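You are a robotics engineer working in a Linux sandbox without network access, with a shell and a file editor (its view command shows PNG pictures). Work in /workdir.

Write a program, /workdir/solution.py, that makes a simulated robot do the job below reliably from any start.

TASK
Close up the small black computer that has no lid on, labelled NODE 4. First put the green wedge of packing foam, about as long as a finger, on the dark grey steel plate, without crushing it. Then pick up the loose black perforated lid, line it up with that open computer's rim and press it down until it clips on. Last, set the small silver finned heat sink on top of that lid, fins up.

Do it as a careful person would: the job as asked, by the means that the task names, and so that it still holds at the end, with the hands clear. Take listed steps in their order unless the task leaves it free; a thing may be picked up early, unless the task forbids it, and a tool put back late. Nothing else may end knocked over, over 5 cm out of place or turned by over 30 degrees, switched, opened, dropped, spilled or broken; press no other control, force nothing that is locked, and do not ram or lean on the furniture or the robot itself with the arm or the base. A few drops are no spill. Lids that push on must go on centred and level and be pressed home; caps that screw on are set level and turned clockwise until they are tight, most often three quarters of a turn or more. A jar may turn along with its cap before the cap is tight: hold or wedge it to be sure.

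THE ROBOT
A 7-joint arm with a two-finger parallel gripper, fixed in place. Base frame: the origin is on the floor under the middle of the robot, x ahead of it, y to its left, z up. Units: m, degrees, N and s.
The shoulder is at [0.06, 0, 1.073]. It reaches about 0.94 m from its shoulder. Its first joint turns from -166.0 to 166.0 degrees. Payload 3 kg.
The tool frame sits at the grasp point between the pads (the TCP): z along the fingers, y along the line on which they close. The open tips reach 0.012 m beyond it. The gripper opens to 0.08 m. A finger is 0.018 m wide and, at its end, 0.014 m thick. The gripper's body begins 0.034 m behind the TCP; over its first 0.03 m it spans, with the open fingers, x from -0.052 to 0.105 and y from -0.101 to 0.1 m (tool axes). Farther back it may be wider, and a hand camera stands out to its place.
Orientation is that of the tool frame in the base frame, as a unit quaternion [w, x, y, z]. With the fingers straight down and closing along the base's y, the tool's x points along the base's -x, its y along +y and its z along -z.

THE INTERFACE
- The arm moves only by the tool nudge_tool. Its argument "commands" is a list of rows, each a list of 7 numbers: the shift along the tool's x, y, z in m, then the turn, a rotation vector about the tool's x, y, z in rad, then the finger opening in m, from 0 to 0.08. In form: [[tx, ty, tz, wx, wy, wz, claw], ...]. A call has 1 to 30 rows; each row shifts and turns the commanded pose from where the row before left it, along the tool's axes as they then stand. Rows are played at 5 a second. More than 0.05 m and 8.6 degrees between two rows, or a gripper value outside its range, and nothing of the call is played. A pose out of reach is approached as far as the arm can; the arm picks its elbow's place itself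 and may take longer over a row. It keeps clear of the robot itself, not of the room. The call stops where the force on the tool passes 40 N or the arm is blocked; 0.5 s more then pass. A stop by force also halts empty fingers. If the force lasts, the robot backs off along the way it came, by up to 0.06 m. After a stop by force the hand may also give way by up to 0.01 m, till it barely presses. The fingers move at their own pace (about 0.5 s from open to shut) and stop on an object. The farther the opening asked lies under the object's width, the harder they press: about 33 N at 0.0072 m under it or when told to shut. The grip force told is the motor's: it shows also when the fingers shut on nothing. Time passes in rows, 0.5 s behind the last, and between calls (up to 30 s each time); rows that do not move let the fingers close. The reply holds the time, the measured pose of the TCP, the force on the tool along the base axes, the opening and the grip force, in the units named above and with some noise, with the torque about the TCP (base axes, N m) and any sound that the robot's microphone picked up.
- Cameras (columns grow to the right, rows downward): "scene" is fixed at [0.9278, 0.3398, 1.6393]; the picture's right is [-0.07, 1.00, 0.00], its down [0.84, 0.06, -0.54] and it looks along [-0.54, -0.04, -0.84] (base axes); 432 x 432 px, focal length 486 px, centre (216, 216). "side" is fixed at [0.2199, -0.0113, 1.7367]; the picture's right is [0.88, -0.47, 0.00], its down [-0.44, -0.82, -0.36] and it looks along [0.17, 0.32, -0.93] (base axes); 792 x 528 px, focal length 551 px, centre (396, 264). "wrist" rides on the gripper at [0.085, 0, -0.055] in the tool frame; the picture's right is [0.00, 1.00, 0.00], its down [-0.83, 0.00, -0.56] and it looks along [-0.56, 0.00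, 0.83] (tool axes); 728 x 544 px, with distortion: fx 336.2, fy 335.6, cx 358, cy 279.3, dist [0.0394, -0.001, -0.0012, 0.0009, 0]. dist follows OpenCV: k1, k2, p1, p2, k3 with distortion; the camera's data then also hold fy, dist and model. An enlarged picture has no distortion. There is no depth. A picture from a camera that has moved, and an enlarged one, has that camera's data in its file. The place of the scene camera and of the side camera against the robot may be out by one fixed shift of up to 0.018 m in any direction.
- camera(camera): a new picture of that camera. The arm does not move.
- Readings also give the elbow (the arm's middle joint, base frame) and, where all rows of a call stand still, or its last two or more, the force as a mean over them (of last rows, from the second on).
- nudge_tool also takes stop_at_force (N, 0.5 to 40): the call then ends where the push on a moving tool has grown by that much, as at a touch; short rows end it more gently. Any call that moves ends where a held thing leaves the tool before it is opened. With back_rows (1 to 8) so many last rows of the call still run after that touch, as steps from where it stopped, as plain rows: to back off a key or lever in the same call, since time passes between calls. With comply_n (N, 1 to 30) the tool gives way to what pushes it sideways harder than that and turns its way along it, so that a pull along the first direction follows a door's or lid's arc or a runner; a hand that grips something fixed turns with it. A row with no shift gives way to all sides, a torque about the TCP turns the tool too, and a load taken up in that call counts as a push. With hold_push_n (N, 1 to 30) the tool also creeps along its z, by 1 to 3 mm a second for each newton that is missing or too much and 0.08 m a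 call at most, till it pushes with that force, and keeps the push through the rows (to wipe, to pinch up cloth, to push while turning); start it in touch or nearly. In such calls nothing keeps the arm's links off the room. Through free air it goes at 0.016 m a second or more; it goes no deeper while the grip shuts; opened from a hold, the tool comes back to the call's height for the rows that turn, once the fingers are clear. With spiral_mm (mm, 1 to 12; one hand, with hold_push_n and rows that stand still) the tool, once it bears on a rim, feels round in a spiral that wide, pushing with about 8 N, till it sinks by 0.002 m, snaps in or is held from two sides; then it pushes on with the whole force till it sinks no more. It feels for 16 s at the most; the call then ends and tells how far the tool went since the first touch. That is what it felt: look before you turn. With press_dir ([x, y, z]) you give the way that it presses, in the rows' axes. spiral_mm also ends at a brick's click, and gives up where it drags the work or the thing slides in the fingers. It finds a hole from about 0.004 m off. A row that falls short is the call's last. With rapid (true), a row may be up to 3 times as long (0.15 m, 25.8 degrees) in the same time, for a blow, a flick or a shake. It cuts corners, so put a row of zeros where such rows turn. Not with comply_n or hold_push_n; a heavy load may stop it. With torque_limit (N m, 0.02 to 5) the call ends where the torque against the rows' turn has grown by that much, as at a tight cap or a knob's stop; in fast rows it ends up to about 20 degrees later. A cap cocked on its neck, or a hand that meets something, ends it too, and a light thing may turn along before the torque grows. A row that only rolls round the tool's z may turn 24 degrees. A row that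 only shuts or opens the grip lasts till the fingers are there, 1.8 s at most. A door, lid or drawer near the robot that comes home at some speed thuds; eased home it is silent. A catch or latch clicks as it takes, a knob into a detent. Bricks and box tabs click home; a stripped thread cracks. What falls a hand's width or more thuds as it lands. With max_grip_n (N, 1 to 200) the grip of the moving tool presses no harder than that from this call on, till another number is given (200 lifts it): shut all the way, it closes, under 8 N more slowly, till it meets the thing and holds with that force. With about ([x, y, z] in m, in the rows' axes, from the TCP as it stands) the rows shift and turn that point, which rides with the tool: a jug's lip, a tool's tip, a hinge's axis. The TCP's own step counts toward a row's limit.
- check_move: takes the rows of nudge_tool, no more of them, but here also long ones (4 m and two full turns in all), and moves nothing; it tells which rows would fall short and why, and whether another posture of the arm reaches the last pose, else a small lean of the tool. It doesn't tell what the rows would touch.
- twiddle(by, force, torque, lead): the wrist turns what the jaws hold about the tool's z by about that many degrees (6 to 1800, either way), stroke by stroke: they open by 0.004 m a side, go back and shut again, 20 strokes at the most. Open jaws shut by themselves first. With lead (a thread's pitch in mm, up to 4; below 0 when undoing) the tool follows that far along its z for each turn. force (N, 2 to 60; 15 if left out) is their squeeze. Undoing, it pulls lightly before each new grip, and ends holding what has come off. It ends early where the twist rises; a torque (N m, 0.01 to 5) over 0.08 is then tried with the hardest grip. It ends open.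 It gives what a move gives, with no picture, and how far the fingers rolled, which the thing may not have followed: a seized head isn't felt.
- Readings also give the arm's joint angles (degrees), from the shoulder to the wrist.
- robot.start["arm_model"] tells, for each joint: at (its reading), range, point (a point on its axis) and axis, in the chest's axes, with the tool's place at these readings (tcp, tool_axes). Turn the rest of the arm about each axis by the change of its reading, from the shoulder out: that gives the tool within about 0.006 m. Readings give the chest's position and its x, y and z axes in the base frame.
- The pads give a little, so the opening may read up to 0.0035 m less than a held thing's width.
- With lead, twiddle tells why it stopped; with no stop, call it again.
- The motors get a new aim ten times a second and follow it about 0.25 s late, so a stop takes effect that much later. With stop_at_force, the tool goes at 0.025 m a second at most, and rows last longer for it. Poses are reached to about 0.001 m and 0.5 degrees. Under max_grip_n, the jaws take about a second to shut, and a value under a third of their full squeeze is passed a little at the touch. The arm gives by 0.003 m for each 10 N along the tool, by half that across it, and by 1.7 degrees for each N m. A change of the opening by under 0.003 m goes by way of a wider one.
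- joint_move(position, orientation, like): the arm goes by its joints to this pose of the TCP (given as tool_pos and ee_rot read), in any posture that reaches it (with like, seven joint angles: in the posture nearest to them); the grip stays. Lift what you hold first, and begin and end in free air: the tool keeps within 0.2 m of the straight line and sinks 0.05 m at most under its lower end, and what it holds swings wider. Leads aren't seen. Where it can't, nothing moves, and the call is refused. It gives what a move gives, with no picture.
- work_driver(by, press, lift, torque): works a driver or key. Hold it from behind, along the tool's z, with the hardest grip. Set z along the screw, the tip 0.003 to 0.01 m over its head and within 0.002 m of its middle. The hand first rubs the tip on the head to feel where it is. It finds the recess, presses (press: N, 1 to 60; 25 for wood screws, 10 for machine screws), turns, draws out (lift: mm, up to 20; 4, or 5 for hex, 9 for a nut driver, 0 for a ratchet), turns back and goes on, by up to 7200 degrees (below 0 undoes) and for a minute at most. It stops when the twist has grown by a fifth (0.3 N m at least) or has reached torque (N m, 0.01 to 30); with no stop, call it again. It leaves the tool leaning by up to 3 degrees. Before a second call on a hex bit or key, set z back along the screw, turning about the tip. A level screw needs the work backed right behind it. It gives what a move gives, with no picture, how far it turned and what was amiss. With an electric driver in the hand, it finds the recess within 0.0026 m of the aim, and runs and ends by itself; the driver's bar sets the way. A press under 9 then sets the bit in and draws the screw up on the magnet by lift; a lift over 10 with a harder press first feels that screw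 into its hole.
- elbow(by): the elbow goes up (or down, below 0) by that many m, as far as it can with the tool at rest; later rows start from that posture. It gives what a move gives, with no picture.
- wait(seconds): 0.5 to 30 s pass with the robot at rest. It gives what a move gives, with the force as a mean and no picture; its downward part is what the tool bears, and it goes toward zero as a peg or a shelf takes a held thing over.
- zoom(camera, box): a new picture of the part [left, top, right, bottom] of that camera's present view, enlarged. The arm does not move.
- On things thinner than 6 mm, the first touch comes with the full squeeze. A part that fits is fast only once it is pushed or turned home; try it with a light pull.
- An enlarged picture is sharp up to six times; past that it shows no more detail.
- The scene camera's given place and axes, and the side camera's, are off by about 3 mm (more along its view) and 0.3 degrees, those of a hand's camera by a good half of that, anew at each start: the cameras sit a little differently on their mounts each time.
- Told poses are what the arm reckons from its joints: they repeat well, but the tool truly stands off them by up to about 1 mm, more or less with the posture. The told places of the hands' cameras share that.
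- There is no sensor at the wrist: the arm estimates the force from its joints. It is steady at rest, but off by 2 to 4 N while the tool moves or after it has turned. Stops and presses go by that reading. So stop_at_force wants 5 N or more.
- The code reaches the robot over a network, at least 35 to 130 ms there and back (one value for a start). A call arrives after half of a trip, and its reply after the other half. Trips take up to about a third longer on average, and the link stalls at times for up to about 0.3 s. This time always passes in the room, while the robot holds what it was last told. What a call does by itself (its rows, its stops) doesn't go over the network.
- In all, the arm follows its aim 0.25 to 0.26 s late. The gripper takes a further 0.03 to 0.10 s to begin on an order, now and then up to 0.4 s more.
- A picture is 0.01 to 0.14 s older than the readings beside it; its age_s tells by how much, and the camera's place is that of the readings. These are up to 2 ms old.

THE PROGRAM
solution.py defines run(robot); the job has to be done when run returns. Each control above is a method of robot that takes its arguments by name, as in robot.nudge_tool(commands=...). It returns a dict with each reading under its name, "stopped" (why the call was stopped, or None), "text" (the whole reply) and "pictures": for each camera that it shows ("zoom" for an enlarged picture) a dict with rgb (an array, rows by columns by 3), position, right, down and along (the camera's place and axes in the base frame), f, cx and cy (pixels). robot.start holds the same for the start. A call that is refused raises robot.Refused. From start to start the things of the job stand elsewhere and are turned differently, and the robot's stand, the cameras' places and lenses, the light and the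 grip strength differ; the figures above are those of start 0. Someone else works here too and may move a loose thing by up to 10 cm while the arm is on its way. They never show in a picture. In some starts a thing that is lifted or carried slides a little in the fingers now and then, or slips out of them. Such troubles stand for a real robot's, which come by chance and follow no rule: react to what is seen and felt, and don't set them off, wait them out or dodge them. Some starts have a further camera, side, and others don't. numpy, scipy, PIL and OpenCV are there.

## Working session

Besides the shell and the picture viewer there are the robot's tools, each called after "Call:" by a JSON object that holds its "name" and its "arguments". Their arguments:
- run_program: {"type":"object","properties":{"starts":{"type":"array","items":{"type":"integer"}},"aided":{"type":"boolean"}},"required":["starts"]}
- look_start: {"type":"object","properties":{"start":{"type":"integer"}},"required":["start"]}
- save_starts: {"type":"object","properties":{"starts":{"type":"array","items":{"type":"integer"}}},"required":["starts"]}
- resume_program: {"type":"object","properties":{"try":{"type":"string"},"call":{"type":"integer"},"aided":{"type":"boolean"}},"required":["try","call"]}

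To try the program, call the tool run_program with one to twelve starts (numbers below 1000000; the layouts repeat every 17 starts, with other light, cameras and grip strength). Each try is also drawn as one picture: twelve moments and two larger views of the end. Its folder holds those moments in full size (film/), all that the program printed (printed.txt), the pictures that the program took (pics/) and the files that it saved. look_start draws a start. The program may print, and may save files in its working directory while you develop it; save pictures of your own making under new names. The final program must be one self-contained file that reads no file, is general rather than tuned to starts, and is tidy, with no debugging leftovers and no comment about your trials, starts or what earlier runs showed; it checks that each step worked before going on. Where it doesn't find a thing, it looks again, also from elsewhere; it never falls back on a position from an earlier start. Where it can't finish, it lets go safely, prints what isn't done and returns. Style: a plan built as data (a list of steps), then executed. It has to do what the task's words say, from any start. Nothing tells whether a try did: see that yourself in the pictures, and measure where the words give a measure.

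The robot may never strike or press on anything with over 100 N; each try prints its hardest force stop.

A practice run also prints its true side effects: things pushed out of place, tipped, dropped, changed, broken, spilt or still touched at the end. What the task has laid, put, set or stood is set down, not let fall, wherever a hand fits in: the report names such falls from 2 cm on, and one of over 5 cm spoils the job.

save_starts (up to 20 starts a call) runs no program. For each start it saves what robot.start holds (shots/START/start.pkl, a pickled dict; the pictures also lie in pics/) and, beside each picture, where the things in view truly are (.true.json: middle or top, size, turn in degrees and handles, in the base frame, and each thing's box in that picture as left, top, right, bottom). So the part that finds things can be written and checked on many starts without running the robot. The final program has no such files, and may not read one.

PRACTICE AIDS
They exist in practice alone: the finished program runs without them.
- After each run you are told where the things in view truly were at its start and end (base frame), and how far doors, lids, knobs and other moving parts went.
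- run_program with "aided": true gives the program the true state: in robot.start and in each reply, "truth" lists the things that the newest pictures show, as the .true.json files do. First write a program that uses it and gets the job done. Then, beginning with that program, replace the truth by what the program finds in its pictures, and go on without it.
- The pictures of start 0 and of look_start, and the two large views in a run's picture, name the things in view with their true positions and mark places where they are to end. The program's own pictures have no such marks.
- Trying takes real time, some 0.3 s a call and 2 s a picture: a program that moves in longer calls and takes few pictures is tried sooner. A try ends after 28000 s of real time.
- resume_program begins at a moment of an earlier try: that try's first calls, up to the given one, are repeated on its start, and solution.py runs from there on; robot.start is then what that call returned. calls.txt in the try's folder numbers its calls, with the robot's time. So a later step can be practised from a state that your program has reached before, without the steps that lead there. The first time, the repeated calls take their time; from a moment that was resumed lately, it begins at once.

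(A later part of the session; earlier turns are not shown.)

View /workdir/pics/a.png

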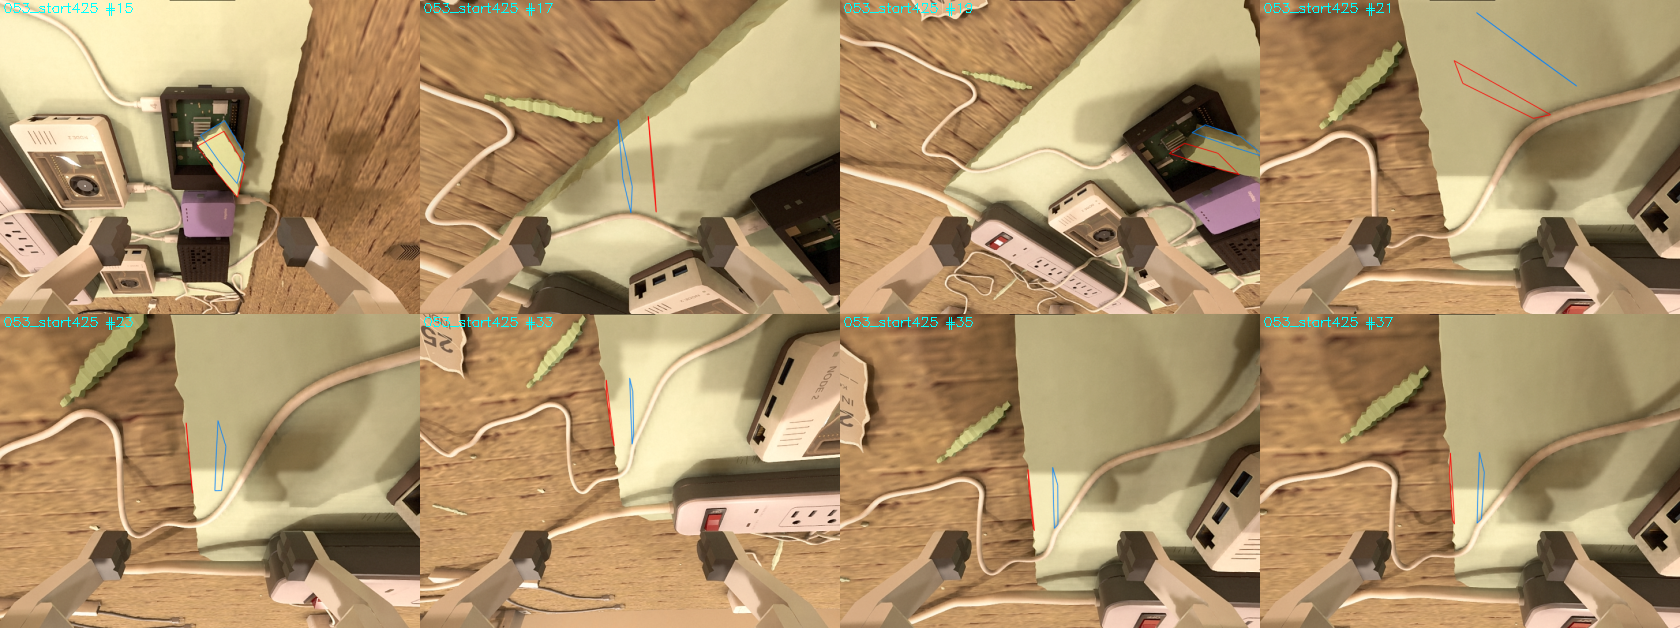

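```bash
cd /workdir && cat build.sh && wc -l src/*.py && cat src/a_see.py | sed -n 1,520p
```

```text
#!/bin/bash
# ./build.sh [final | extra dev files...]
cd /workdir
if [ "$1" = final ]; then cat src/a_see.py src/b_act.py > solution.py; else cat src/a_see.py src/b_act.py src/z_dev.py "$@" > solution.py; fi
[ "$1" = final ] || sed -i 's/print(f"Setback while trying to {step.what}: {setback}")/str(setback)=="-" or print("  SB", job.robot.n, setback)/' solution.py
python3 -m py_compile solution.py && (python3 -m pyflakes solution.py 2>/dev/null; wc -l solution.py)
  521 src/a_see.py
  982 src/b_act.py
   74 src/z_dev.py
 1577 total
"""Close up the open computer: foam wedge onto the steel plate, lid clipped on, heat sink on top.

The fixed cameras tell roughly where things are, the wrist camera measures each thing just before
the hand goes to it, and touch and sound confirm the rest. PLAN, at the end, lists the steps.
Units are metres, degrees and newtons; places are in the base frame unless a name says otherwise.
"""
from collections import namedtuple

import cv2
import numpy as np
from scipy.optimize import least_squares
from scipy.spatial.transform import Rotation, Slerp

UP = np.array([0.0, 0.0, 1.0])


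# ---------------------------------------------------------------------------------- geometry

def turn(vector):
    """Rotation matrix (or a stack of them) for a rotation vector in degrees."""
    return Rotation.from_rotvec(np.radians(vector)).as_matrix()


def unit(vector):
    return vector / (np.linalg.norm(vector, axis=-1, keepdims=True) + 1e-12)


def ramp(value, low, high):
    """0 at low, 1 at high, linear in between."""
    return np.clip((value - low) / (high - low), 0.0, 1.0)


def apart(a, b):
    """Horizontal distance."""
    return np.linalg.norm((a - b)[..., :2], axis=-1)


def heading(vector):
    return np.degrees(np.arctan2(vector[1], vector[0]))


def at_height(point, z):
    return np.array([point[0], point[1], z])


def best(entries):
    """Of tuples that begin with a score, the one with the highest."""
    return max(entries, key=lambda entry: entry[0])


class Pose(namedtuple("Pose", "p R")):
    """The middle p and the axes (the columns of R) of a thing or of the tool."""

    def place(self, local):
        return self.p + np.asarray(local) @ self.R.T

    def carry(self, local_pose):
        return Pose(self.place(local_pose.p), self.R @ local_pose.R)

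    def inverse(self):
        return Pose(-self.p @ self.R, self.R.T)

    @property
    def yaw(self):
        return heading(self.R[:, 0])

    @property
    def tilt(self):
        return np.degrees(np.arccos(min(1.0, abs(self.R[2, 2]))))


class Prism:
    """A convex upright prism with rounded corners: points along its edges, each with the normals
    of the two faces that meet there, and points inside it."""

    def __init__(self, corners, height, radius=0.0):
        corners = np.c_[corners, np.zeros(len(corners))]
        sides = np.roll(corners, -1, axis=0) - corners
        lengths, normals = np.linalg.norm(sides, axis=1), np.cross(unit(sides), UP)
        edges = []
        for i, (corner, length, normal) in enumerate(zip(corners, lengths, normals)):
            gap = (radius + 0.001) / length
            for cap in (UP, -UP):
                edges += [(corner + s * sides[i] + cap * height / 2, normal, cap, 0.0)
                          for s in np.linspace(gap, 1 - gap, 3 * round(32 * length / lengths.sum()))]
            axis = corner - radius * (normal + normals[i - 1])
            edges += [(axis + s * height * UP, normal, normals[i - 1], radius)
                      for s in np.linspace(-0.4, 0.4, 3 * round(20 * height / lengths.sum()))]
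        self.edges = [np.array(column) for column in zip(*edges)]
        ring = np.linspace(corners, corners + sides, 3, endpoint=False).reshape(-1, 3)
        self.core = np.r_[0.65 * ring, 0.3 * corners]
        self.vertices = np.r_[corners + UP * height / 2, corners - UP * height / 2]
        self.width, self.length = sorted(np.ptp(corners[:, :2], axis=0))
        self.height = height

    @classmethod
    def box(cls, length, width, height, radius=0.0):
        signs = np.array([(1, 1), (-1, 1), (-1, -1), (1, -1)])
        return cls(signs * (length / 2, width / 2), height, radius)

    def covers(self, local, margin=0.0):
        """Whether points in the prism's frame are over or under the box round it."""
        return (np.abs(local[..., :2]) < self.vertices[:, :2].max(0) + margin).all(-1)

    def outline(self, eyes, every=1):
        """For eyes (n, 3) in the prism's frame: edge points, the direction that leads out of the
        silhouette at each, and whether each lies on the silhouette."""
        points, one, other, radii = (column[every // 2::every] for column in self.edges)
        to_one, to_other = (eyes @ face.T - (points * face).sum(1) for face in (one, other))
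        outward = unit(np.abs(to_other)[..., None] * one + np.abs(to_one)[..., None] * other)
        return points + radii[:, None] * outward, outward, (to_one > 0) != (to_other > 0)


# ---------------------------------------------------------------------------------- pictures

class View:
    """A picture with its camera. Colours are NaN where the picture shows nothing of use."""

    def __init__(self, picture, shift=0.0):
        self.eye = np.array(picture["position"], float) + shift
        self.axes = np.array([picture[key] for key in ("right", "down", "along")], float)
        self.focal = np.array([picture["f"], picture.get("fy", picture["f"])], float)
        self.centre = np.array([picture["cx"], picture["cy"]], float) - 0.5
        self.dist = picture.get("dist")
        self.rgb = cv2.GaussianBlur(np.asarray(picture["rgb"], np.float32), (0, 0), 0.7)

    @property
    def pose(self):
        return Pose(self.eye, Rotation.from_matrix(self.axes.T).as_matrix())

    def aim(self, z, through=None):
        """Where the camera's axis, or its line of sight through a point, is at the height z."""
        sight = self.axes[2] if through is None else through - self.eye
        return self.eye + sight * (z - self.eye[2]) / sight[..., 2:]

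    def balance(self, cast):
        """Take that much greenness (one number, or one for each pixel) out of the picture."""
        self.rgb[..., 1] = (self.rgb[..., 1] + 8) * np.exp(-cast) - 8
        return self

    def pixels(self, points):
        x, y, depth = np.moveaxis((points - self.eye) @ self.axes.T, -1, 0)
        depth = np.maximum(depth, 0.3 * np.hypot(x, y) + 1e-6)
        x, y = x / depth, y / depth
        if self.dist is not None:
            k1, k2, p1, p2, k3 = map(float, self.dist)
            r2 = x * x + y * y
            gain = 1 + r2 * (k1 + r2 * (k2 + r2 * k3)) + 2 * (p1 * y + p2 * x)
            x, y = x * gain + p2 * r2, y * gain + p1 * r2
        return np.stack([x, y], -1) * self.focal + self.centre

    def read(self, pixels):
        return cv2.remap(self.rgb, pixels.astype(np.float32), None, cv2.INTER_LINEAR,
                         borderMode=cv2.BORDER_CONSTANT, borderValue=(np.nan,) * 3)

    def colours(self, points):
        """Logarithmic colours at a 2-D array of places."""
        return np.log(self.read(self.pixels(points)) + 8)

    def silhouette(self, points):
        mask = np.zeros(self.rgb.shape[:2], np.uint8)
        cv2.fillConvexPoly(mask, cv2.convexHull(np.round(self.pixels(points)).astype(np.int32)), 1)
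        return mask > 0

    def hide(self, points):
        self.rgb[self.silhouette(points)] = np.nan

    def grain(self, point):
        """The size of a pixel at that place."""
        return np.linalg.norm(point - self.eye) / self.focal[0]

    def edges(self, points, outward, reach):
        """The strongest dark-to-bright edge within reach (pixels) of each point: where it is,
        its normal in the picture, and whether it is distinct."""
        pixels = self.pixels(points)
        ahead = self.pixels(points + 0.001 * outward) - pixels
        along = self.pixels(points + 0.001 * np.cross(outward, unit(points - self.eye))) - pixels
        normals = unit(along[:, ::-1] * (1, -1))
        normals *= np.sign((normals * ahead).sum(-1, keepdims=True))
        steps = np.arange(-reach - 1, reach + 1.25, 0.5)
        profile = self.read(pixels[:, None] + steps[:, None] * normals[:, None]) @ LUMINANCE
        dark, bright = np.maximum(profile[:, :-4], 0), np.maximum(profile[:, 4:], 0)
        contrast = np.nan_to_num((bright - dark) / (bright + dark + 20))
        rise = np.nan_to_num(bright ** GAMMA - dark ** GAMMA)
        steps = steps[2:-2]
        offset = steps[contrast.argmax(1)]
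        for _ in range(2):
            weight = np.maximum(rise, 0) ** 2 * ramp(np.abs(steps - offset[:, None]), 2.5, 2.0)
            offset = (weight * steps).sum(1) / (weight.sum(1) + 1e-9)
        distinct = (contrast.max(1) > 0.08) & np.isfinite(profile).all(1)
        return pixels + offset[:, None] * normals, normals, distinct


def grid(centre, radius, step):
    """A level square of places around centre."""
    ticks = np.arange(-radius, radius + step / 2, step)
    x, y = np.meshgrid(ticks, ticks)
    return centre + np.stack([x, y, np.zeros_like(x)], -1)


def local_mean(values, width):
    """Mean over a window so many cells wide, leaving out NaN."""
    known = np.isfinite(values).astype(np.float32)
    total, share = (cv2.GaussianBlur(a, (0, 0), width / 3.5) for a in (np.nan_to_num(values), known))
    return np.where(known > 0, total / (share + 1e-6), np.nan)


def peaks(places, values, spacing, count):
    """The places of the highest values, at least spacing apart."""
    values, found = np.nan_to_num(values, nan=-np.inf), []
    while len(found) < count and np.isfinite(values.max()):
        found.append(places[np.unravel_index(values.argmax(), values.shape)])
        values[apart(places, found[-1]) < spacing] = -np.inf
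    return found


LUMINANCE = np.float32([0.5, 0.4, 0.1])
GAMMA = 2.2                        # turns pixel values into light, in which blur is even
MAT_GREEN = 0.07                   # the mat's greenness in a view without a colour cast


def darkness(colours):
    return -colours @ LUMINANCE


def greenness(colours):
    return colours @ np.float32([-0.65, 1.0, -0.35])


def greyness(colours):
    """High for grey, low for the warm brown of the bench."""
    return colours[..., 1] - colours[..., 0]


def coolness(colours):
    """High for bare metal, low for the bench."""
    return colours[..., 2] - colours[..., 0]


# ---------------------------------------------------------------------------------- the things

def dark_edge(inside, outside):
    darker = darkness(inside) - darkness(outside)
    return np.tanh(np.maximum(darker - 0.1, 0) / 0.5) * ramp(darkness(inside), -4.7, -4.1)


def steel_edge(inside, outside):
    darker = darkness(inside) - darkness(outside)
    return (ramp(greyness(inside) - greyness(outside), 0.015, 0.08) * ramp(darker, -0.45, -0.2)
            * ramp(greenness(inside), 0.06, 0.03))


def steel_colour(colours):
    bench = np.nanmedian(colours, axis=(0, 1))
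    return steel_edge(colours, bench) * ramp(darkness(colours) - darkness(bench), 1.3, 1.0)


def foam_colour(colours):
    """Greener than the bench and the plate, less so than a circuit board."""
    green = greenness(colours)
    return ramp(green, 0.028, 0.052) * ramp(green, 0.25, 0.2) * ramp(colours[..., 1], 3.4, 3.8)


def foam_edge(inside, outside):
    return foam_colour(inside) * (1 - foam_colour(outside))


def silver_edge(inside, outside):
    """Bare metal mirrors the room, so any change of colour may be its edge."""
    step = inside - outside
    return ramp(np.abs(coolness(step)) + np.abs(greenness(step)) + np.abs(darkness(step)) / 8, 0.05, 0.25)


def plain_core(core, rim):
    return ramp(np.abs(darkness(core) - darkness(rim)), 0.7, 0.35)


def open_core(core, rim):
    """An open computer shows some green board or green foam, where a closed one is black."""
    return ramp(masked_mean(ramp(greenness(core), 0.0, 0.04), True), 0.1, 0.4)[:, None]


def silver_core(core, rim):
    return ramp(coolness(core) - coolness(rim), -0.25, -0.1)


def foam_core(core, rim):
    return foam_colour(core)


# cue: the colour measure in which it stands out; edge, core: how well colours suit it (0 to 1);
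# blur: how many pixels its outline is smeared; enough: the likeness from which it counts as seen.
Thing = namedtuple("Thing", "name shape cue edge core blur enough")

PLATE = Thing("steel plate", Prism.box(0.110, 0.250, 0.005),
              steel_colour, steel_edge, plain_core, 3.5, 0.6)
LID = Thing("lid", Prism.box(0.094, 0.067, 0.00255, 0.0032),
            darkness, dark_edge, plain_core, 1.5, 0.6)
CASE = Thing("open computer", Prism.box(0.094, 0.067, 0.0235, 0.0032),
             darkness, dark_edge, open_core, 1.5, 0.4)
CLOSED = Thing("closed computer", Prism.box(0.094, 0.067, 0.02605, 0.0032),
               darkness, dark_edge, plain_core, 1.5, 0.3)
WEDGE = Thing("foam wedge",
              Prism([(-0.0223, -0.0118), (0.008, -0.0123), (0.040, -0.0108), (0.0275, -0.0008),
                     (0.0122, 0.0112), (-0.023, 0.0122)], 0.018, 0.001),
              foam_colour, foam_edge, foam_core, 2.0, 0.55)
SINK = Thing("heat sink", Prism.box(0.028, 0.028, 0.011),
             coolness, silver_edge, silver_core, 2.0, 0.57)
FIN_PITCH = 0.0038
FAINT_FINS = 0.5                   # the likeness to the heat sink that is worth a closer look


def masked_mean(values, mask):
    mask = mask & np.isfinite(values)
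    return np.where(mask, values, 0).sum(1) / np.maximum(mask.sum(1), 1)


def likeness(view, thing, middles, axes, band):
    """How well the view bears out each pose of the thing, from 0 to 1. Colours are compared a
    band inside and outside of the silhouette; what is out of sight counts as doubtful."""
    def colours(local):
        return view.colours(middles[:, None] + local @ axes.transpose(0, 2, 1))

    eyes = np.einsum("ni,nij->nj", view.eye - middles, axes)
    points, outward, on_outline = thing.shape.outline(eyes, every=3)
    band = max(band, thing.blur * view.grain(middles[0]))
    inside, outside = colours(points - band * outward), colours(points + band * outward)
    edge = masked_mean(np.nan_to_num(thing.edge(inside, outside), nan=0.4), on_outline)
    rim = masked_mean(inside, on_outline[..., None])[:, None]
    return edge * masked_mean(thing.core(colours(thing.shape.core), rim), True)


def search(views, thing, seeds, shift, rise, yaw=180.0, tilt=0.0, count=300):
    """The best (likeness, pose) near the seed poses, by a random search that narrows. The other
    arguments tell how far off the seeds may be; height changes along the line of sight."""
    random = np.random.default_rng(0)
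    seed_middles, seed_axes = np.array([s.p for s in seeds]), np.array([s.R for s in seeds])
    sight = views[-1].eye - seed_middles
    doubt = np.array([shift, shift, rise, tilt, tilt, yaw])
    per_length = np.array([sight[0, 2], 120.0, 120.0, 80.0]) / thing.shape.length
    origins = np.arange(4 * count) % len(seeds)
    offsets = random.normal(size=(len(origins), 6)) * doubt
    offsets[:len(seeds)] = 0
    for spread in np.geomspace(0.7 * shift, 0.5 * views[-1].grain(seed_middles[0]), 10):
        middles = (seed_middles[origins] + offsets[:, :3] * (1, 1, 0)
                   + offsets[:, 2:3] * (sight / sight[:, 2:])[origins])
        axes = turn(offsets[:, 3:] * (1, 1, 0)) @ turn(offsets[:, 3:] * UP) @ seed_axes[origins]
        band = np.clip(spread, 0.0012, thing.shape.width / 5)
        scores = np.mean([likeness(view, thing, middles, axes, band) for view in views], axis=0)
        order = np.argsort(0.004 * ((offsets / (doubt + 1e-9))[:, :5] ** 2).sum(1) - scores)
        kept = np.resize(order[:count // 12], count)
        noise = random.normal(size=(count, 6)) * np.minimum(doubt, spread * np.r_[1, 1, per_length])
        noise[:count // 12] = 0
        origins, offsets = origins[kept], offsets[kept] + 0.6 * noise
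    return scores[order[0]], Pose(middles[order[0]], axes[order[0]])


def spot(view, thing, z, allowed, rise, count=10):
    """Candidates (likeness, pose) for a thing that lies about level, at about the height z and
    in an allowed place, the best first."""
    shape = thing.shape
    step = shape.width / 8
    places = grid(z * UP, 1.0, step)
    colours = view.colours(places)
    colours[~allowed(places)] = np.nan
    if np.isnan(colours).all():
        return []
    cue = thing.cue(colours)
    stands_out = local_mean(cue, shape.width / step) - local_mean(cue, 1.6 * shape.length / step)
    found = [search([view], thing, [Pose(place, np.eye(3))], shape.length / 7, rise, count=150)
             for place in peaks(places, stands_out, shape.length * 0.7, count)]
    return sorted((entry for entry in found if allowed(entry[1].p)), key=lambda entry: -entry[0])


def fit_edges(views, model, doubt, reaches):
    """Least-squares fit of a model to dark-to-bright edges. model(view, offsets) gives points and
    their directions to the bright side; doubt is how large each offset is likely to be. Returns
    the offsets and the share of the visible points that have an edge on them."""
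    offsets, doubt = np.zeros(len(doubt)), np.array(doubt, float)

    def misses(trial):
        return np.concatenate([
            ((view.pixels(model(view, trial)[0][used]) - pixels[used]) * normals[used]).sum(1)
            for view, pixels, normals, used in found])

    for reach in reaches:
        found, visible = [], 0
        for view in views:
            points, outward, wanted = model(view, offsets)
            pixels, normals, distinct = view.edges(points, outward, reach)
            found.append((view, pixels, normals, wanted & distinct))
            visible += (wanted & np.isfinite(view.colours(points[None])[0, :, 0])).sum()
        offsets = least_squares(lambda trial: np.r_[soften(misses(trial), reach / 6), trial / doubt],
                                offsets, x_scale=doubt, max_nfev=20).x
    return offsets, (np.abs(misses(offsets)) < 1.8).sum() / max(visible, 12)


def soften(misses, scale):
    """Residuals whose squares give the Cauchy loss, so that stray edges count little."""
    return np.sign(misses) * scale * np.sqrt(np.log1p((misses / scale) ** 2))


def refine(views, shape, pose, doubt, reaches=(8, 4, 3)):
    """(share, pose) of a black thing fitted to its outline. doubt tells how far it may be shifted
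    along and turned about its own axes."""
    def moved(offsets):
        return pose.carry(Pose(offsets[:3], turn(offsets[3:])))

    def model(view, offsets):
        trial = moved(offsets)
        points, outward, on_outline = shape.outline(trial.inverse().place(view.eye)[None])
        return trial.place(points[0]), outward[0] @ trial.R.T, on_outline[0]

    offsets, share = fit_edges(views, model, doubt, reaches)
    return share, moved(offsets)


def cover_overhang(views, blacks, squared):
    """The level pose of the lid, as near to squared as may be, that covers the most of what the
    views show as dark as their blacks, and the least of the rest."""
    places = grid(squared.p, 0.12, 0.001)
    votes = np.mean([np.nan_to_num(2 * ramp(darkness(view.colours(places)) - black, -0.55, -0.25) - 1)
                     for view, black in zip(views, blacks)], axis=0)
    toll = 12000 * apart(places, squared.p) + 1e6 * (apart(places, squared.p) > 0.04)
    found = []
    for yaw in range(-30, 31, 2):
        axes = turn(yaw * UP) @ squared.R
        footprint = LID.shape.covers(grid(np.zeros(3), 0.06, 0.001) @ axes)
        gain = cv2.filter2D(np.float32(votes), -1, np.float32(footprint)) - toll - 5 * abs(yaw)
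        found.append((gain.max(), Pose(peaks(places, gain, 0, 1)[0], axes)))
    return best(found)[1]


def find_fins(view, centre, radius):
    """(likeness, pose) of the square of even stripes that upright fins make, for a heat sink whose
    middle is as high as centre."""
    step = FIN_PITCH / 4.2
    window = (round(SINK.shape.width / step) | 1,) * 2
    lift = 0.35 * SINK.shape.height * UP
    places = grid(centre + lift, radius + SINK.shape.width, step)
    shade = darkness(view.colours(places))
    detail = np.clip(np.nan_to_num(shade - local_mean(shade, 7)), -0.12, 0.12)
    energy = cv2.blur(detail * detail, window) + 0.045 ** 2
    within = apart(places, centre) <= radius
    ticks = 2j * np.pi * np.arange(len(places)) * step / FIN_PITCH

    def strongest(angle):
        across = turn(angle * UP)[:, 1]
        wave = detail * np.outer(*np.exp(across[[1, 0], None] * ticks).astype(np.complex64))
        power = cv2.blur(wave.real, window) ** 2 + cv2.blur(wave.imag, window) ** 2
        evenness = np.sqrt(2 * power / energy)
        cell = np.unravel_index((cv2.blur(evenness, (7, 7)) * within).argmax(), evenness.shape)
        return evenness[cell], angle, cell

    _, angle, _ = max(map(strongest, range(0, 180, 5)))
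    evenness, angle, cell = max(map(strongest, range(angle - 3, angle + 4)))
    return evenness, Pose(places[cell] - lift, turn(angle * UP))


def spot_sink(view, centre, radius):
    """(likeness, pose) of the heat sink around centre, judged by its stripes and its outline."""
    squares = spot(view, SINK, centre[2], lambda places: apart(places, centre) < radius, 0.0, 3)
    found = []
    for _, seed in [find_fins(view, centre, radius)] + squares[:2]:
        evenness, fins = find_fins(view, seed.p, 0.005)
        outline, square = search([view], SINK, [fins], 0.003, 0.0, yaw=0.0, count=60)
        found.append((0.7 * evenness + 0.3 * outline, Pose((fins.p + 2 * square.p) / 3, fins.R)))
    return best(found)


def surface_height(views, centre, heights):
    """The height at which two views agree best about the pattern around centre, and how well."""
    def agreement(z):
        places = grid(at_height(centre, z), 0.15, 0.0015)
        shades = [darkness(view.colours(places)) for view in views]
        a, b = (np.clip(np.nan_to_num(shade - local_mean(shade, 12)), -0.1, 0.1) for shade in shades)
        return (a * b).sum() / np.sqrt((a * a).sum() * (b * b).sum() + 1e-9)

    z = max(heights, key=agreement)
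    z = max(z + np.linspace(-0.006, 0.006, 25), key=agreement)
    return z, agreement(z)


def green_cast(view, case):
    """How much too green the view shows the mat round the open computer."""
    places = grid(case.p - UP * CASE.shape.height / 2, 0.09, 0.003)
    green = local_mean(greenness(view.colours(places)), 3)[np.abs(apart(places, case.p) - 0.072) < 0.012]
    return np.nanpercentile(green, 75) - MAT_GREEN if np.isfinite(green).any() else 0.0


class Mat:
    """The raised green mat that the computers stand on, as far as one view shows it."""

    def __init__(self, view, case, true_middle):
        """case is the open computer as that view shows it; its true middle corrects the view."""
        places = grid(case.p - UP * CASE.shape.height / 2, 0.7, 0.004)
        colours = view.colours(places)
        green = local_mean(greenness(colours), 3)
        beside = np.abs(apart(places, case.p) - 0.07) < 0.012
        threshold = 0.65 * (MAT_GREEN + green_cast(view, case)) + 0.35 * np.nanpercentile(green, 30)
        mask = cv2.morphologyEx(np.uint8(green > threshold), cv2.MORPH_OPEN, np.ones((3, 3)))
        _, labels = cv2.connectedComponents(cv2.dilate(mask | beside, np.ones((7, 7))))
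        ours = (labels == labels[beside][0]) & (mask > 0)
        points = np.r_[places[ours], case.place(CASE.shape.vertices)]
        points += true_middle - view.aim(true_middle[2], case.p)
        self.outline = cv2.convexHull(np.float32(points[:, :2]))[:, 0]

    def trim(self, view, case, way):
        """Cut it back to the edge that a close view shows that way from the open computer."""
        foot = case.place(np.linspace(-1, 1, 9)[:, None] * (0.04, 0, 0) - UP * CASE.shape.height / 2)
        distances = np.arange(0.04, 0.2, 0.002)
        green = greenness(view.colours(foot[:, None] + np.outer(distances, way))) - MAT_GREEN / 2
        edge = distances[np.median(np.nan_to_num(green, nan=0.001), axis=0).cumsum().argmax()] + 0.002
        beyond = np.maximum((self.outline - case.p[:2]) @ way[:2] - edge, 0)
        self.outline = cv2.convexHull(np.float32(self.outline - np.outer(beyond, way[:2])))[:, 0]

    def gap(self, points):
        """How far the points are outside of the mat; below 0 over it."""
        sides = unit(np.roll(self.outline, -1, axis=0) - self.outline)
        normals = sides[:, ::-1] * (1, -1)
```

```bash
cd /workdir && sed -n 519,530p src/a_see.py; sed -n 1,500p src/b_act.py
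```

```text
        sides = unit(np.roll(self.outline, -1, axis=0) - self.outline)
        normals = sides[:, ::-1] * (1, -1)
        return (points[..., :2] @ normals.T - (self.outline * normals).sum(1)).max(-1)


# ---------------------------------------------------------------------------------- the arm

class Setback(Exception):
    """Something did not go as meant; the step has to start over."""
    cost = 1


class Missing(Setback):
    """A search from all sides has failed; it is not worth repeating often."""
    cost = 7

    def __init__(self, thing):
        super().__init__(f"the {thing.name} is nowhere to be seen")


UNUSABLE_PICTURE = (ValueError, IndexError, cv2.error)     # what a fit to a useless picture may raise

FINGERTIP = 0.012                  # how far the tips reach beyond the TCP
FINGER = (0.018, 0.014)            # a fingertip's width and thickness
PALM = 0.034                       # how far the gripper's body lies behind the TCP
PALM_OUTLINE = np.array([(x, y, -PALM) for x in (-0.03, 0.03) for y in (-0.1, -0.05, 0.05, 0.1)]
                        + [(0.105, y, -PALM) for y in (-0.025, 0.025)])
WIDE_OPEN = 0.08
FULL_SQUEEZE = 200                 # as a limit on the grip, this means none
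WRIST_BEHIND, WRIST_INWARD = 0.207, 0.088      # where the wrist joint lies from the TCP
WRIST_SPAN = (0.235, 0.714)        # how near to the shoulder and how far from it the wrist can be
TWIST_RANGE = (-110.0, 200.0)      # the hand's yaw against the direction from the shoulder
# Edges of a finger's dark pad in the tool frame (mm, y counted from the pad's face): two ends and
# the direction to the brighter side. They show where the wrist camera really sits.
PAD_EDGES = np.array([[(8.03, 1.17, 9.75), (7.58, 7.3, 10.29), (1, 0, 1)],
                      [(8.97, 9.42, 5.06), (9.21, 9.37, -6.99), (0, 1, 0)],
                      [(5.7, 8.06, -6.28), (-6.59, 7.97, -6.39), (0, 1, 0)],
                      [(-8.76, 2.22, -5.72), (-8.43, 8.29, -6.07), (-1, 0, -1)],
                      [(-8.81, 0.21, -7.77), (-8.43, -0.03, -0.85), (0, -1, 0)]]) / 1000


def fingers_down(yaw):
    """Tool axes with the fingers straight down and the wrist camera looking toward yaw."""
    return turn(yaw * UP) @ np.diag([-1.0, 1.0, -1.0])


def raised(pose, height):
    return Pose(pose.p + height * UP, pose.R)


class Arm:
    """Moves, grips and pictures in terms of poses."""

    def __init__(self, robot):
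        self.robot = robot
        start = robot.start
        self.shoulder = (np.array(start["chest position"])
                         + np.array(start["arm_model"]["point"][0]) @ np.array(start["chest axes"]))
        self.opening = WIDE_OPEN
        self.holding = self.held_width = self.pose = None
        self.snapped = False       # a clip was heard to snap in, and not to pop out since
        self._note(start)
        wrist = start["pictures"].get("wrist") or robot.camera(camera="wrist")["pictures"]["wrist"]
        self.tool_from_lens = View(wrist).pose.inverse().carry(self.pose)
        self.lens_shift, self.cast = np.zeros(3), 0.0

    def _note(self, reply):
        w, x, y, z = reply["ee_rot"]
        self.came_from = self.pose
        self.pose = Pose(np.array(reply["tool_pos"]), Rotation.from_quat([x, y, z, w]).as_matrix())
        self.width, self.joints = reply["width"], reply["joint angles"]
        heard = str(reply.get("heard"))
        self.snapped = "snap" in heard or (self.snapped and "pop" not in heard)
        stopped = reply.get("stopped")
        if self.holding and ("left the tool" in (stopped or "") or not self.feels_load()):
            raise Setback(f"the fingers lost their hold on the {self.holding.name}")
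        return stopped

    def feels_load(self):
        """The fingers stay told to shut, so they close as soon as the load is gone."""
        return self.width > 0.5 * self.held_width

    # ---- looking

    def look(self):
        """A view from the wrist, with the fingers blanked out."""
        view = self.bare_look().balance(self.cast)
        for side in (1, -1):
            view.hide(self.pose.place([
                (flank * x, side * (self.width / 2 + y), z) for flank in (1, -1)
                for x, y, z in ((0.0105, -0.001, 0.0135), (0.0105, 0.015, 0.0135),
                                (0.012, -0.001, -0.036), (0.012, 0.03, -0.036))]))
        return view

    def bare_look(self):
        view = View(self.robot.camera(camera="wrist")["pictures"]["wrist"])
        self.pose = view.pose.carry(self.tool_from_lens)
        view.eye = view.eye + self.pose.R @ self.lens_shift
        return view

    def find_lens(self, views):
        """Correct the wrist camera's place, in these views too, by where it sees the finger pads."""
        edges = np.concatenate([(PAD_EDGES + np.outer((1, 1, 0), (0, self.width / 2, 0))) * (1, side, 1)
                                for side in (1, -1)])
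        points = np.linspace(edges[:, 0], edges[:, 1], 8, axis=1).reshape(-1, 3)
        bright = unit(np.repeat(edges[:, 2], 8, axis=0))

        def fit_from(guess):
            def model(view, offsets):
                tool = view.pose.carry(self.tool_from_lens)
                return tool.place(points - guess - offsets), bright @ tool.R.T, True
            offsets, share = fit_edges(views, model, (0.003,) * 3, (16, 10, 6, 3))
            return share, guess + offsets

        share, shift = best(map(fit_from, 0.004 * np.r_[np.zeros((1, 3)), np.eye(3), -np.eye(3)]))
        if share < 0.5:
            raise Setback("the wrist camera does not make out the finger pads")
        self.lens_shift = self.lens_shift + shift
        for view in views:
            view.eye = view.eye + view.pose.carry(self.tool_from_lens).R @ shift

    # ---- poses

    def bearing(self, point):
        return heading(point - self.shoulder)

    def around(self, bearing, radius, z):
        return at_height(self.shoulder + radius * turn(bearing * UP)[:, 0], z)

    def twist(self, pose):
        low = np.mean(TWIST_RANGE) - 180
        return (pose.yaw + 180 - self.bearing(pose.p) - low) % 360 + low

    def can_reach(self, places, slack=0.05):
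        radius = apart(places, self.shoulder)
        return (0.2 < radius) & (radius < 0.85 + slack) & (places[..., 0] > -0.15)

    def hand(self, point, yaw):
        """The fingers-down pose at point. It leans no more than the reach demands, and rather so
        that both fingers stay equally high."""
        upright = fingers_down(yaw)
        leans = grid(np.zeros(3), 20, 1.0).reshape(-1, 3)
        wrists = point + turn(leans @ upright.T) @ (WRIST_BEHIND * UP)
        spans = np.hypot(apart(wrists, self.shoulder) - WRIST_INWARD, wrists[:, 2] - self.shoulder[2])
        beyond = np.abs(spans - np.clip(spans, *WRIST_SPAN))
        return Pose(point, upright @ turn(leans[np.lexsort((leans ** 2 @ (4, 1, 0), beyond))[0]]))

    def strain(self, pose):
        """0 for a pose in the middle of the last joint's range, over 1 beyond its ends."""
        return abs(self.twist(pose) - np.mean(TWIST_RANGE)) / (np.ptp(TWIST_RANGE) / 2)

    # ---- moving

    def play(self, steps, **options):
        """Play steps (shift and turn in the tool's axes); returns why they stopped, if they did."""
        rows = [[*map(float, step), float(self.opening)] for step in steps]
        for first in range(0, len(rows), 30):
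            stopped = self._note(self.robot.nudge_tool(commands=rows[first:first + 30], **options))
            if stopped:
                return stopped
        return None

    def follow(self, points, axes, pace, **options):
        """Go through closely spaced poses in rows no longer than pace."""
        turns = Rotation.from_matrix(axes[:-1].transpose(0, 2, 1) @ axes[1:]).magnitude()
        lengths = np.linalg.norm(np.diff(points, axis=0), axis=1)
        effort = np.r_[0, np.cumsum(np.maximum(lengths / pace, np.degrees(turns) / 7) + 1e-9)]
        marks = np.linspace(0, effort[-1], int(np.ceil(effort[-1])) + 1)
        poses = [Pose(np.array([np.interp(mark, effort, column) for column in points.T]), R)
                 for mark, R in zip(marks, Slerp(effort, Rotation.from_matrix(axes))(marks).as_matrix())]
        steps = [a.inverse().carry(b) for a, b in zip(poses, poses[1:])]
        rows = [(*step.p, *Rotation.from_matrix(step.R).as_rotvec()) for step in steps]
        return self.play(rows + [np.zeros(6)], **options)

    def line(self, goal, pace=0.02, **options):
        return self.follow(np.array([self.pose.p, goal.p]), np.array([self.pose.R, goal.R]), pace, **options)

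    def go(self, goal, tolerance=0.002, pace=0.02):
        """Go straight to a pose in free air and make sure that the hand is there."""
        for _ in range(3):
            if self.line(goal, pace):
                raise Setback("the hand met something on its way")
            if apart(self.pose.p, goal.p) < tolerance and abs(self.pose.p[2] - goal.p[2]) < 0.002:
                return
        if np.linalg.norm(self.pose.p - goal.p) > tolerance + 0.004:
            raise Setback("the hand does not get where it has to")

    def feel_down(self, goal):
        """Go down to goal, the last part slowly; True if the hand touched something on the way."""
        near = raised(goal, 0.012)
        if self.pose.p[2] > near.p[2] + 0.004 and self.line(near, 0.003, stop_at_force=6):
            return True
        return bool(self.line(goal, 0.001, stop_at_force=6))

    def swing(self, goal, floor):
        """Go round the base to goal, never lower than floor(places) between the two ends."""
        ends = [(self.bearing(pose.p), apart(pose.p, self.shoulder), pose.p[2], self.twist(pose),
                 *np.degrees(Rotation.from_matrix(pose.R @ fingers_down(pose.yaw + 180).T).as_rotvec()))
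                for pose in (self.pose, goal)]
        path = np.linspace(*ends, 60)
        points = np.array([self.around(*row[:3]) for row in path])
        points[:, 2] = np.maximum(points[:, 2], floor(points))
        axes = np.array([turn(row[4:]) @ fingers_down(row[0] + row[3]) for row in path])
        if self.follow(np.r_[[self.pose.p], points, [goal.p]], np.r_[axes[:1], axes, axes[-1:]], 0.03):
            raise Setback("the hand met something on its way")
        if np.linalg.norm(self.pose.p - goal.p) > 0.003:
            self.go(goal)

    def unwind(self, z):
        """Work close to the base swings the elbow aside; bring it back over the hand."""
        bearing = self.bearing(self.pose.p)
        if abs(self.joints[0] - bearing) < 35:
            return
        self.line(Pose(at_height(self.pose.p, z), self.pose.R), 0.04)
        point = self.around(bearing, max(0.42, apart(self.pose.p, self.shoulder)), z)
        x, y, z, w = Rotation.from_matrix(self.pose.R).as_quat().tolist()
        like = [float(bearing), 20, 0, 110, 0, 50, -float(self.twist(self.pose))]
        self._note(self.robot.joint_move(position=point.tolist(), orientation=[w, x, y, z], like=like))

    def push(self, force, rows=6, **options):
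        """Stand still and push along the fingers with that force."""
        self.play([np.zeros(6)] * rows, hold_push_n=force, **options)

    def press(self, force):
        """Push on what the hand touches and ease off again; returns how far that has gone down."""
        touched = self.pose.p[2]
        self.push(force)
        self.push(2)
        return touched - self.pose.p[2]

    def grip(self, force=FULL_SQUEEZE):
        """Shut the fingers with no more than that force and let them come to rest."""
        self.opening = 0.0
        self.play([np.zeros(6)], max_grip_n=force)
        self.play([np.zeros(6)] * 3)

    def still_holds(self):
        """Whether the load is felt in most of a few readings at rest."""
        thing, self.holding, felt = self.holding, None, 0
        for _ in range(3):
            self.play([np.zeros(6)])
            felt += self.feels_load()
        self.holding = thing if felt > 1 else None
        return felt > 1

    def release(self, opening):
        self.holding, self.opening = None, min(opening, WIDE_OPEN)
        self.play([np.zeros(6)] * 2)


# ---------------------------------------------------------------------------------- the job

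LID_DEPTH = 0.0045                 # what the clipped lid adds to the computer's height
LID_PERCH = 0.0033                 # how high a loose lid's middle lies over the rim
FOAM_OPENING, FOAM_SQUEEZE, FOAM_DENT = 0.042, 3, 0.0035
SINK_OPENING = 0.046
CLIP_FORCE = 24
OVER_BENCH, OVER_MAT = 0.033, 0.022    # room left under the hand and its load on the way
# How far a thing may be off, along and about its own axes, when its outline is fitted.
LOOSE = (0.005, 0.005, 0.005, 5, 5, 3)
LEVEL = (0.005, 0.005, 0.005, 0.01, 0.01, 3)
STANDING = (0.004, 0.004, 0.0003, 0.01, 0.01, 1)
PINCHED = (0.005, 0.0003, 0.003, 0.5, 8, 0.5)


class Job:
    """What is known of the bench in this run, and the actions of the plan."""

    def __init__(self, robot):
        self.robot, self.arm = robot, Arm(robot)
        self.cameras = [name for name in ("scene", "side") if name in robot.start["pictures"]]
        self.middle = None         # of the work, where the scene camera points
        self.bench = None          # height of its top
        self.mat = None
        self.case = None           # the open computer, its x axis pointing away from its free end
        self.last_seen = {}        # poses by the things' names
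        self.in_hand = None        # pose of the held thing in the tool frame
        self.lid_misses = 0
        self.wedge_clearance = 0.004   # of the fingertips over the rim; less once the wedge has sunk in

    # ---- heights and room

    @property
    def rim(self):
        return self.case.p[2] + CASE.shape.height / 2

    @property
    def mat_top(self):
        return self.case.p[2] - CASE.shape.height / 2

    def over_case(self, places, margin=0.0):
        return CASE.shape.covers(self.case.inverse().place(places), margin)

    def ground(self, places, margin=0.002):
        """The height of the bench, the mat or the open computer's rim under these places, with
        the mat and the computer taken to be larger by the margin."""
        return np.where(self.over_case(places, margin), self.rim,
                        np.where(self.mat.gap(places) < margin, self.mat_top, self.bench))

    def fingertips(self, hand, opening):
        """The corners of both fingertips."""
        return hand.place([(x * FINGER[0] / 2, side * (opening / 2 + y), FINGERTIP)
                           for x in (1, -1) for side in (1, -1) for y in (0, FINGER[1])])

    def with_tips_at(self, z, hand, opening):
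        """The hand raised or lowered so that its lowest fingertip is at that height."""
        return raised(hand, z - self.fingertips(hand, opening)[:, 2].min())

    def crowding(self, hand, opening):
        """How much of the hand would be in the mat or in what stands on it; 0 if it is clear."""
        tips, palm = self.fingertips(hand, opening), hand.place(PALM_OUTLINE)
        tips_in = (tips[:, 2] < self.ground(tips) - 0.006) * (0.002 - self.mat.gap(tips))
        palm_in = (palm[:, 2] < self.rim + 2 * LID_DEPTH) * np.maximum(-0.032 - self.mat.gap(palm), 0)
        return 100 * (tips_in.sum() + palm_in.sum() / 2)

    def best_hand(self, point, yaws, opening):
        """Of the hands at point with these yaws, the best for room, level fingers and little strain."""
        def cost(hand):
            strain = self.arm.strain(hand)
            return 100 * (strain > 1) + self.crowding(hand, opening) + 4 * abs(hand.R[2, 1]) + strain / 2
        return min((self.arm.hand(point, yaw) for yaw in yaws), key=cost)

    def front(self):
        """The direction from the computer, square to its length, to the robot's side."""
        return min((side * self.case.R[:, 1] for side in (1, -1)),
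                   key=lambda way: apart(self.case.p + 0.15 * way, self.arm.shoulder))

    def porch(self):
        """A place on the open bench in front of the computer: between the two there is only mat."""
        places = self.case.p + np.outer(np.arange(0, 0.5, 0.005), self.front())
        return at_height(places[np.argmax(self.mat.gap(places) > 0.11)], self.bench)

    def cruise(self, places):
        """The lowest height at which the hand and its load pass safely over these places."""
        if self.case is None:
            return self.bench + 0.13
        depth = FINGERTIP
        if self.arm.holding:
            depth = max(depth, self.in_hand.place(self.arm.holding.shape.vertices)[:, 2].max())
        return depth + np.interp(self.mat.gap(places), (0.06, 0.11), (self.rim + OVER_MAT, self.bench + OVER_BENCH))

    def travel(self, goal):
        if not self.arm.holding and apart(goal.p, self.arm.pose.p) > 0.12:
            self.arm.unwind(self.bench + 0.2)
        self.arm.swing(goal, self.cruise)

    def pass_porch(self, axes):
        """Loads go to and from the computer this way, and so never over the other devices."""
        porch = self.porch()
        self.travel(Pose(at_height(porch, self.cruise(porch)), axes))

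    def back_off(self, height):
        self.arm.line(raised(self.arm.pose, height))

    # ---- finding things

    def levels(self):
        """The heights on which a loose thing may have come to lie."""
        return self.bench, self.mat_top, self.rim + LID_DEPTH / 2

    def may_lie(self, view, places, level):
        """Whether a thing seen at these places can be lying on that level."""
        behind_case = self.over_case(view.aim(self.rim + 0.005, places)) & (level < self.rim)
        return ((self.ground(places, 0.004) < level + 0.005) & (self.ground(places, 0.008) > level - 0.005)
                & ~behind_case)

    def sightings(self, thing, camera):
        """Rough poses of a thing in a new picture of a camera, the likeliest first."""
        view = self.look() if camera == "wrist" else View(self.robot.camera(camera=camera)["pictures"][camera])
        enough = thing.enough
        if thing is SINK:
            found, enough = self.sink_sightings(view, camera), FAINT_FINS
        elif thing is CASE:
            found = spot(view, CASE, self.bench + 0.035, self.arm.can_reach, 0.0)
        else:
            found = spot(view, thing, self.bench + thing.shape.height / 2, self.on_bench, 0.0)
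        return [(view, pose) for score, pose in found if score > enough and self.arm.can_reach(pose.p, 0)][:2]

    def on_bench(self, places):
        return self.arm.can_reach(places) & (self.mat.gap(places) > 0)

    def sink_sightings(self, view, camera):
        """Fins show only in enlarged pictures: go through the bench patch by patch, beginning
        where something small differs from its surroundings."""
        places = grid(UP * (self.bench + SINK.shape.height / 2), 1.0, 0.005)
        colours = np.where(self.on_bench(places)[..., None], view.colours(places), np.nan)
        tone = coolness(colours) + np.abs(darkness(colours) - local_mean(darkness(colours), 20)) / 3
        odd = local_mean(tone, 5) - local_mean(tone, 20)
        found = []
        for place in peaks(places, odd / (local_mean(np.abs(odd), 30) + 0.005), 0.1, 24):
            patch = view
            if camera != "wrist":
                half = min(0.12 / view.grain(place), 100)
                middle = np.clip(view.pixels(place), half, np.array(view.rgb.shape[1::-1]) - half - 1)
                box = [int(edge) for edge in (*(middle - half), *(middle + half))]
                patch = View(self.robot.zoom(camera=camera, box=box)["pictures"]["zoom"])
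            found.append(spot_sink(patch, place, 0.11))
            if found[-1][0] > SINK.enough + 0.1:
                break
        return sorted(found, key=lambda entry: -entry[0])

    def leads(self, thing):
        """Where to look for a thing: where it was last seen, then wherever a camera shows
        something like it, with the arm in one place after another."""
        if thing.name in self.last_seen:
            yield None, self.last_seen[thing.name]
        for camera in self.cameras:
            yield from self.sightings(thing, camera)
        if thing in (WEDGE, LID, SINK):
            yield None, self.case
        bearing = self.arm.bearing(self.middle)
        for aside, radius in ((45, 0.45), (0, 0.4), (-45, 0.45), (-25, 0.68), (25, 0.68)):
            self.travel(self.arm.hand(self.arm.around(bearing + aside, radius, self.bench + 0.2), bearing + aside))
            for camera in self.cameras + ["wrist"]:
                yield from self.sightings(thing, camera)

    def find(self, thing, measure):
        """Bring the hand over a thing and return its pose as measure(view, guess) gives it."""
        tried = []
        for _, guess in self.leads(thing):
            if sum(apart(guess.p, place) < 0.04 for place in tried) > 1:
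                continue
            tried.append(guess.p)
            rises = (0.02, 0.04) if self.arm.holding else (0.055, 0.07)
            for aside, rise in zip((0, 90), rises):
                point = at_height(guess.p, self.cruise(guess.p) + rise)
                self.travel(self.best_hand(point, guess.yaw + aside + np.array([0, 180]), WIDE_OPEN))
                pose = measure(self.look(), guess)
                if pose:
                    self.last_seen[thing.name] = pose
                    return pose
        raise Missing(thing)

    def close_in(self, thing, measure, grasp):
        """Hover just over a thing once two looks agree on it, following it if it has been moved.
        Returns its pose and the hand that grasp(pose) gives for it."""
        self.arm.opening = WIDE_OPEN
        pose = self.find(thing, measure)
        for _ in range(6):
            hand = grasp(pose)
            top = max(pose.place(thing.shape.vertices)[:, 2].max(),
                      self.ground(self.fingertips(hand, WIDE_OPEN), 0.01).max(),
                      self.rim - PALM if self.mat.gap(pose.p) < 0.11 else self.bench)
            hover = self.with_tips_at(top + 0.018, hand, WIDE_OPEN)
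            self.travel(hover)
            before, from_near = pose, measure(self.look(), pose)
            pose = self.last_seen[thing.name] = from_near or self.find(thing, measure)
            hand = grasp(pose)
            if apart(pose.p, before.p) < 0.008 and hand.R[:, 0] @ hover.R[:, 0] > 0.97:
                if not from_near:
                    self.travel(hover)
                self.arm.go(Pose(at_height(hand.p, hover.p[2]), hand.R))
                return pose, hand
        raise Setback(f"the {thing.name} does not stay where it was seen")

    def measure_plate(self, view, guess):
        seed = Pose(at_height(guess.p, self.bench + PLATE.shape.height / 2), guess.R)
        score, pose = search([view], PLATE, [seed], 0.04, 0.0, yaw=12)
        return pose if score > PLATE.enough else None

    def measure_wedge(self, view, guess):
        """The foam is only a little greener than the mat, so the mat's green is taken out of the
        picture wherever it is the backdrop."""
        places = grid(at_height(guess.p, self.bench), 0.3, 0.01)
        mat = places[self.mat.gap(places) < 0.008]
        case = self.case.place(CASE.shape.vertices)
        backdrop = view.silhouette(np.r_[mat, mat + (self.mat_top - self.bench) * UP, case]) & ~view.silhouette(case)
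        view.balance(0.8 * MAT_GREEN * backdrop)
        seeds = []
        for level in self.levels():
            places = grid(at_height(guess.p, level + 0.007), 0.15, 0.004)
            foam = local_mean(foam_colour(view.colours(places)), 6) > 0.6
            seeds += list(places[foam & self.may_lie(view, places, level)])
        if not seeds:
            return None
        score, pose = best(search([view], WEDGE, [Pose(seed, turn((roll, 0, 0))) for seed in seeds],
                                  0.005, 0.004, tilt=8, count=400) for roll in (0, 90, 180, 270))
        return pose if score > WEDGE.enough else None

    def measure_lid(self, view, guess):
        def nearby(places):
            return (apart(places, guess.p) < 0.15) & (self.mat.gap(places) > 0)
        seeds = [pose for _, pose in spot(view, LID, self.bench + 0.005, nearby, 0.01, 2)]
        if not seeds:
            return None
        score, pose = search([view], LID, seeds, 0.008, 0.012, yaw=12, tilt=14, count=500)
        share, pose = refine([view], LID.shape, pose, LOOSE, (14, 8, 4, 3))
        return pose if min(score, share) > LID.enough else None

    def measure_fallen_lid(self, views):
        """A lid that lies on the computer or just before it. Black on black, it shows only where
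        it juts out, or else by hiding the green board."""
        is_open = any(self.looks_open(view) for view in views)
        squared = Pose(at_height(self.case.p, self.rim + LID_PERCH), self.case.R)
        blacks = [np.nanmedian(darkness(view.colours(grid(squared.p, 0.03, 0.002)))) for view in views]
        for view in views:
            view.hide(self.case.place(CASE.shape.vertices))
        on_rim = cover_overhang(views, blacks, squared)
        if not is_open:
            return on_rim
        _, leaning = best(search(views, LID, [self.leaning_lid(distance, slope)], 0.01, 0.002, 15, 6, 200)
                          for distance in (0.045, 0.07, 0.095) for slope in (0, 30))
        juts_out = apart(on_rim.p, squared.p) > 0.015
```

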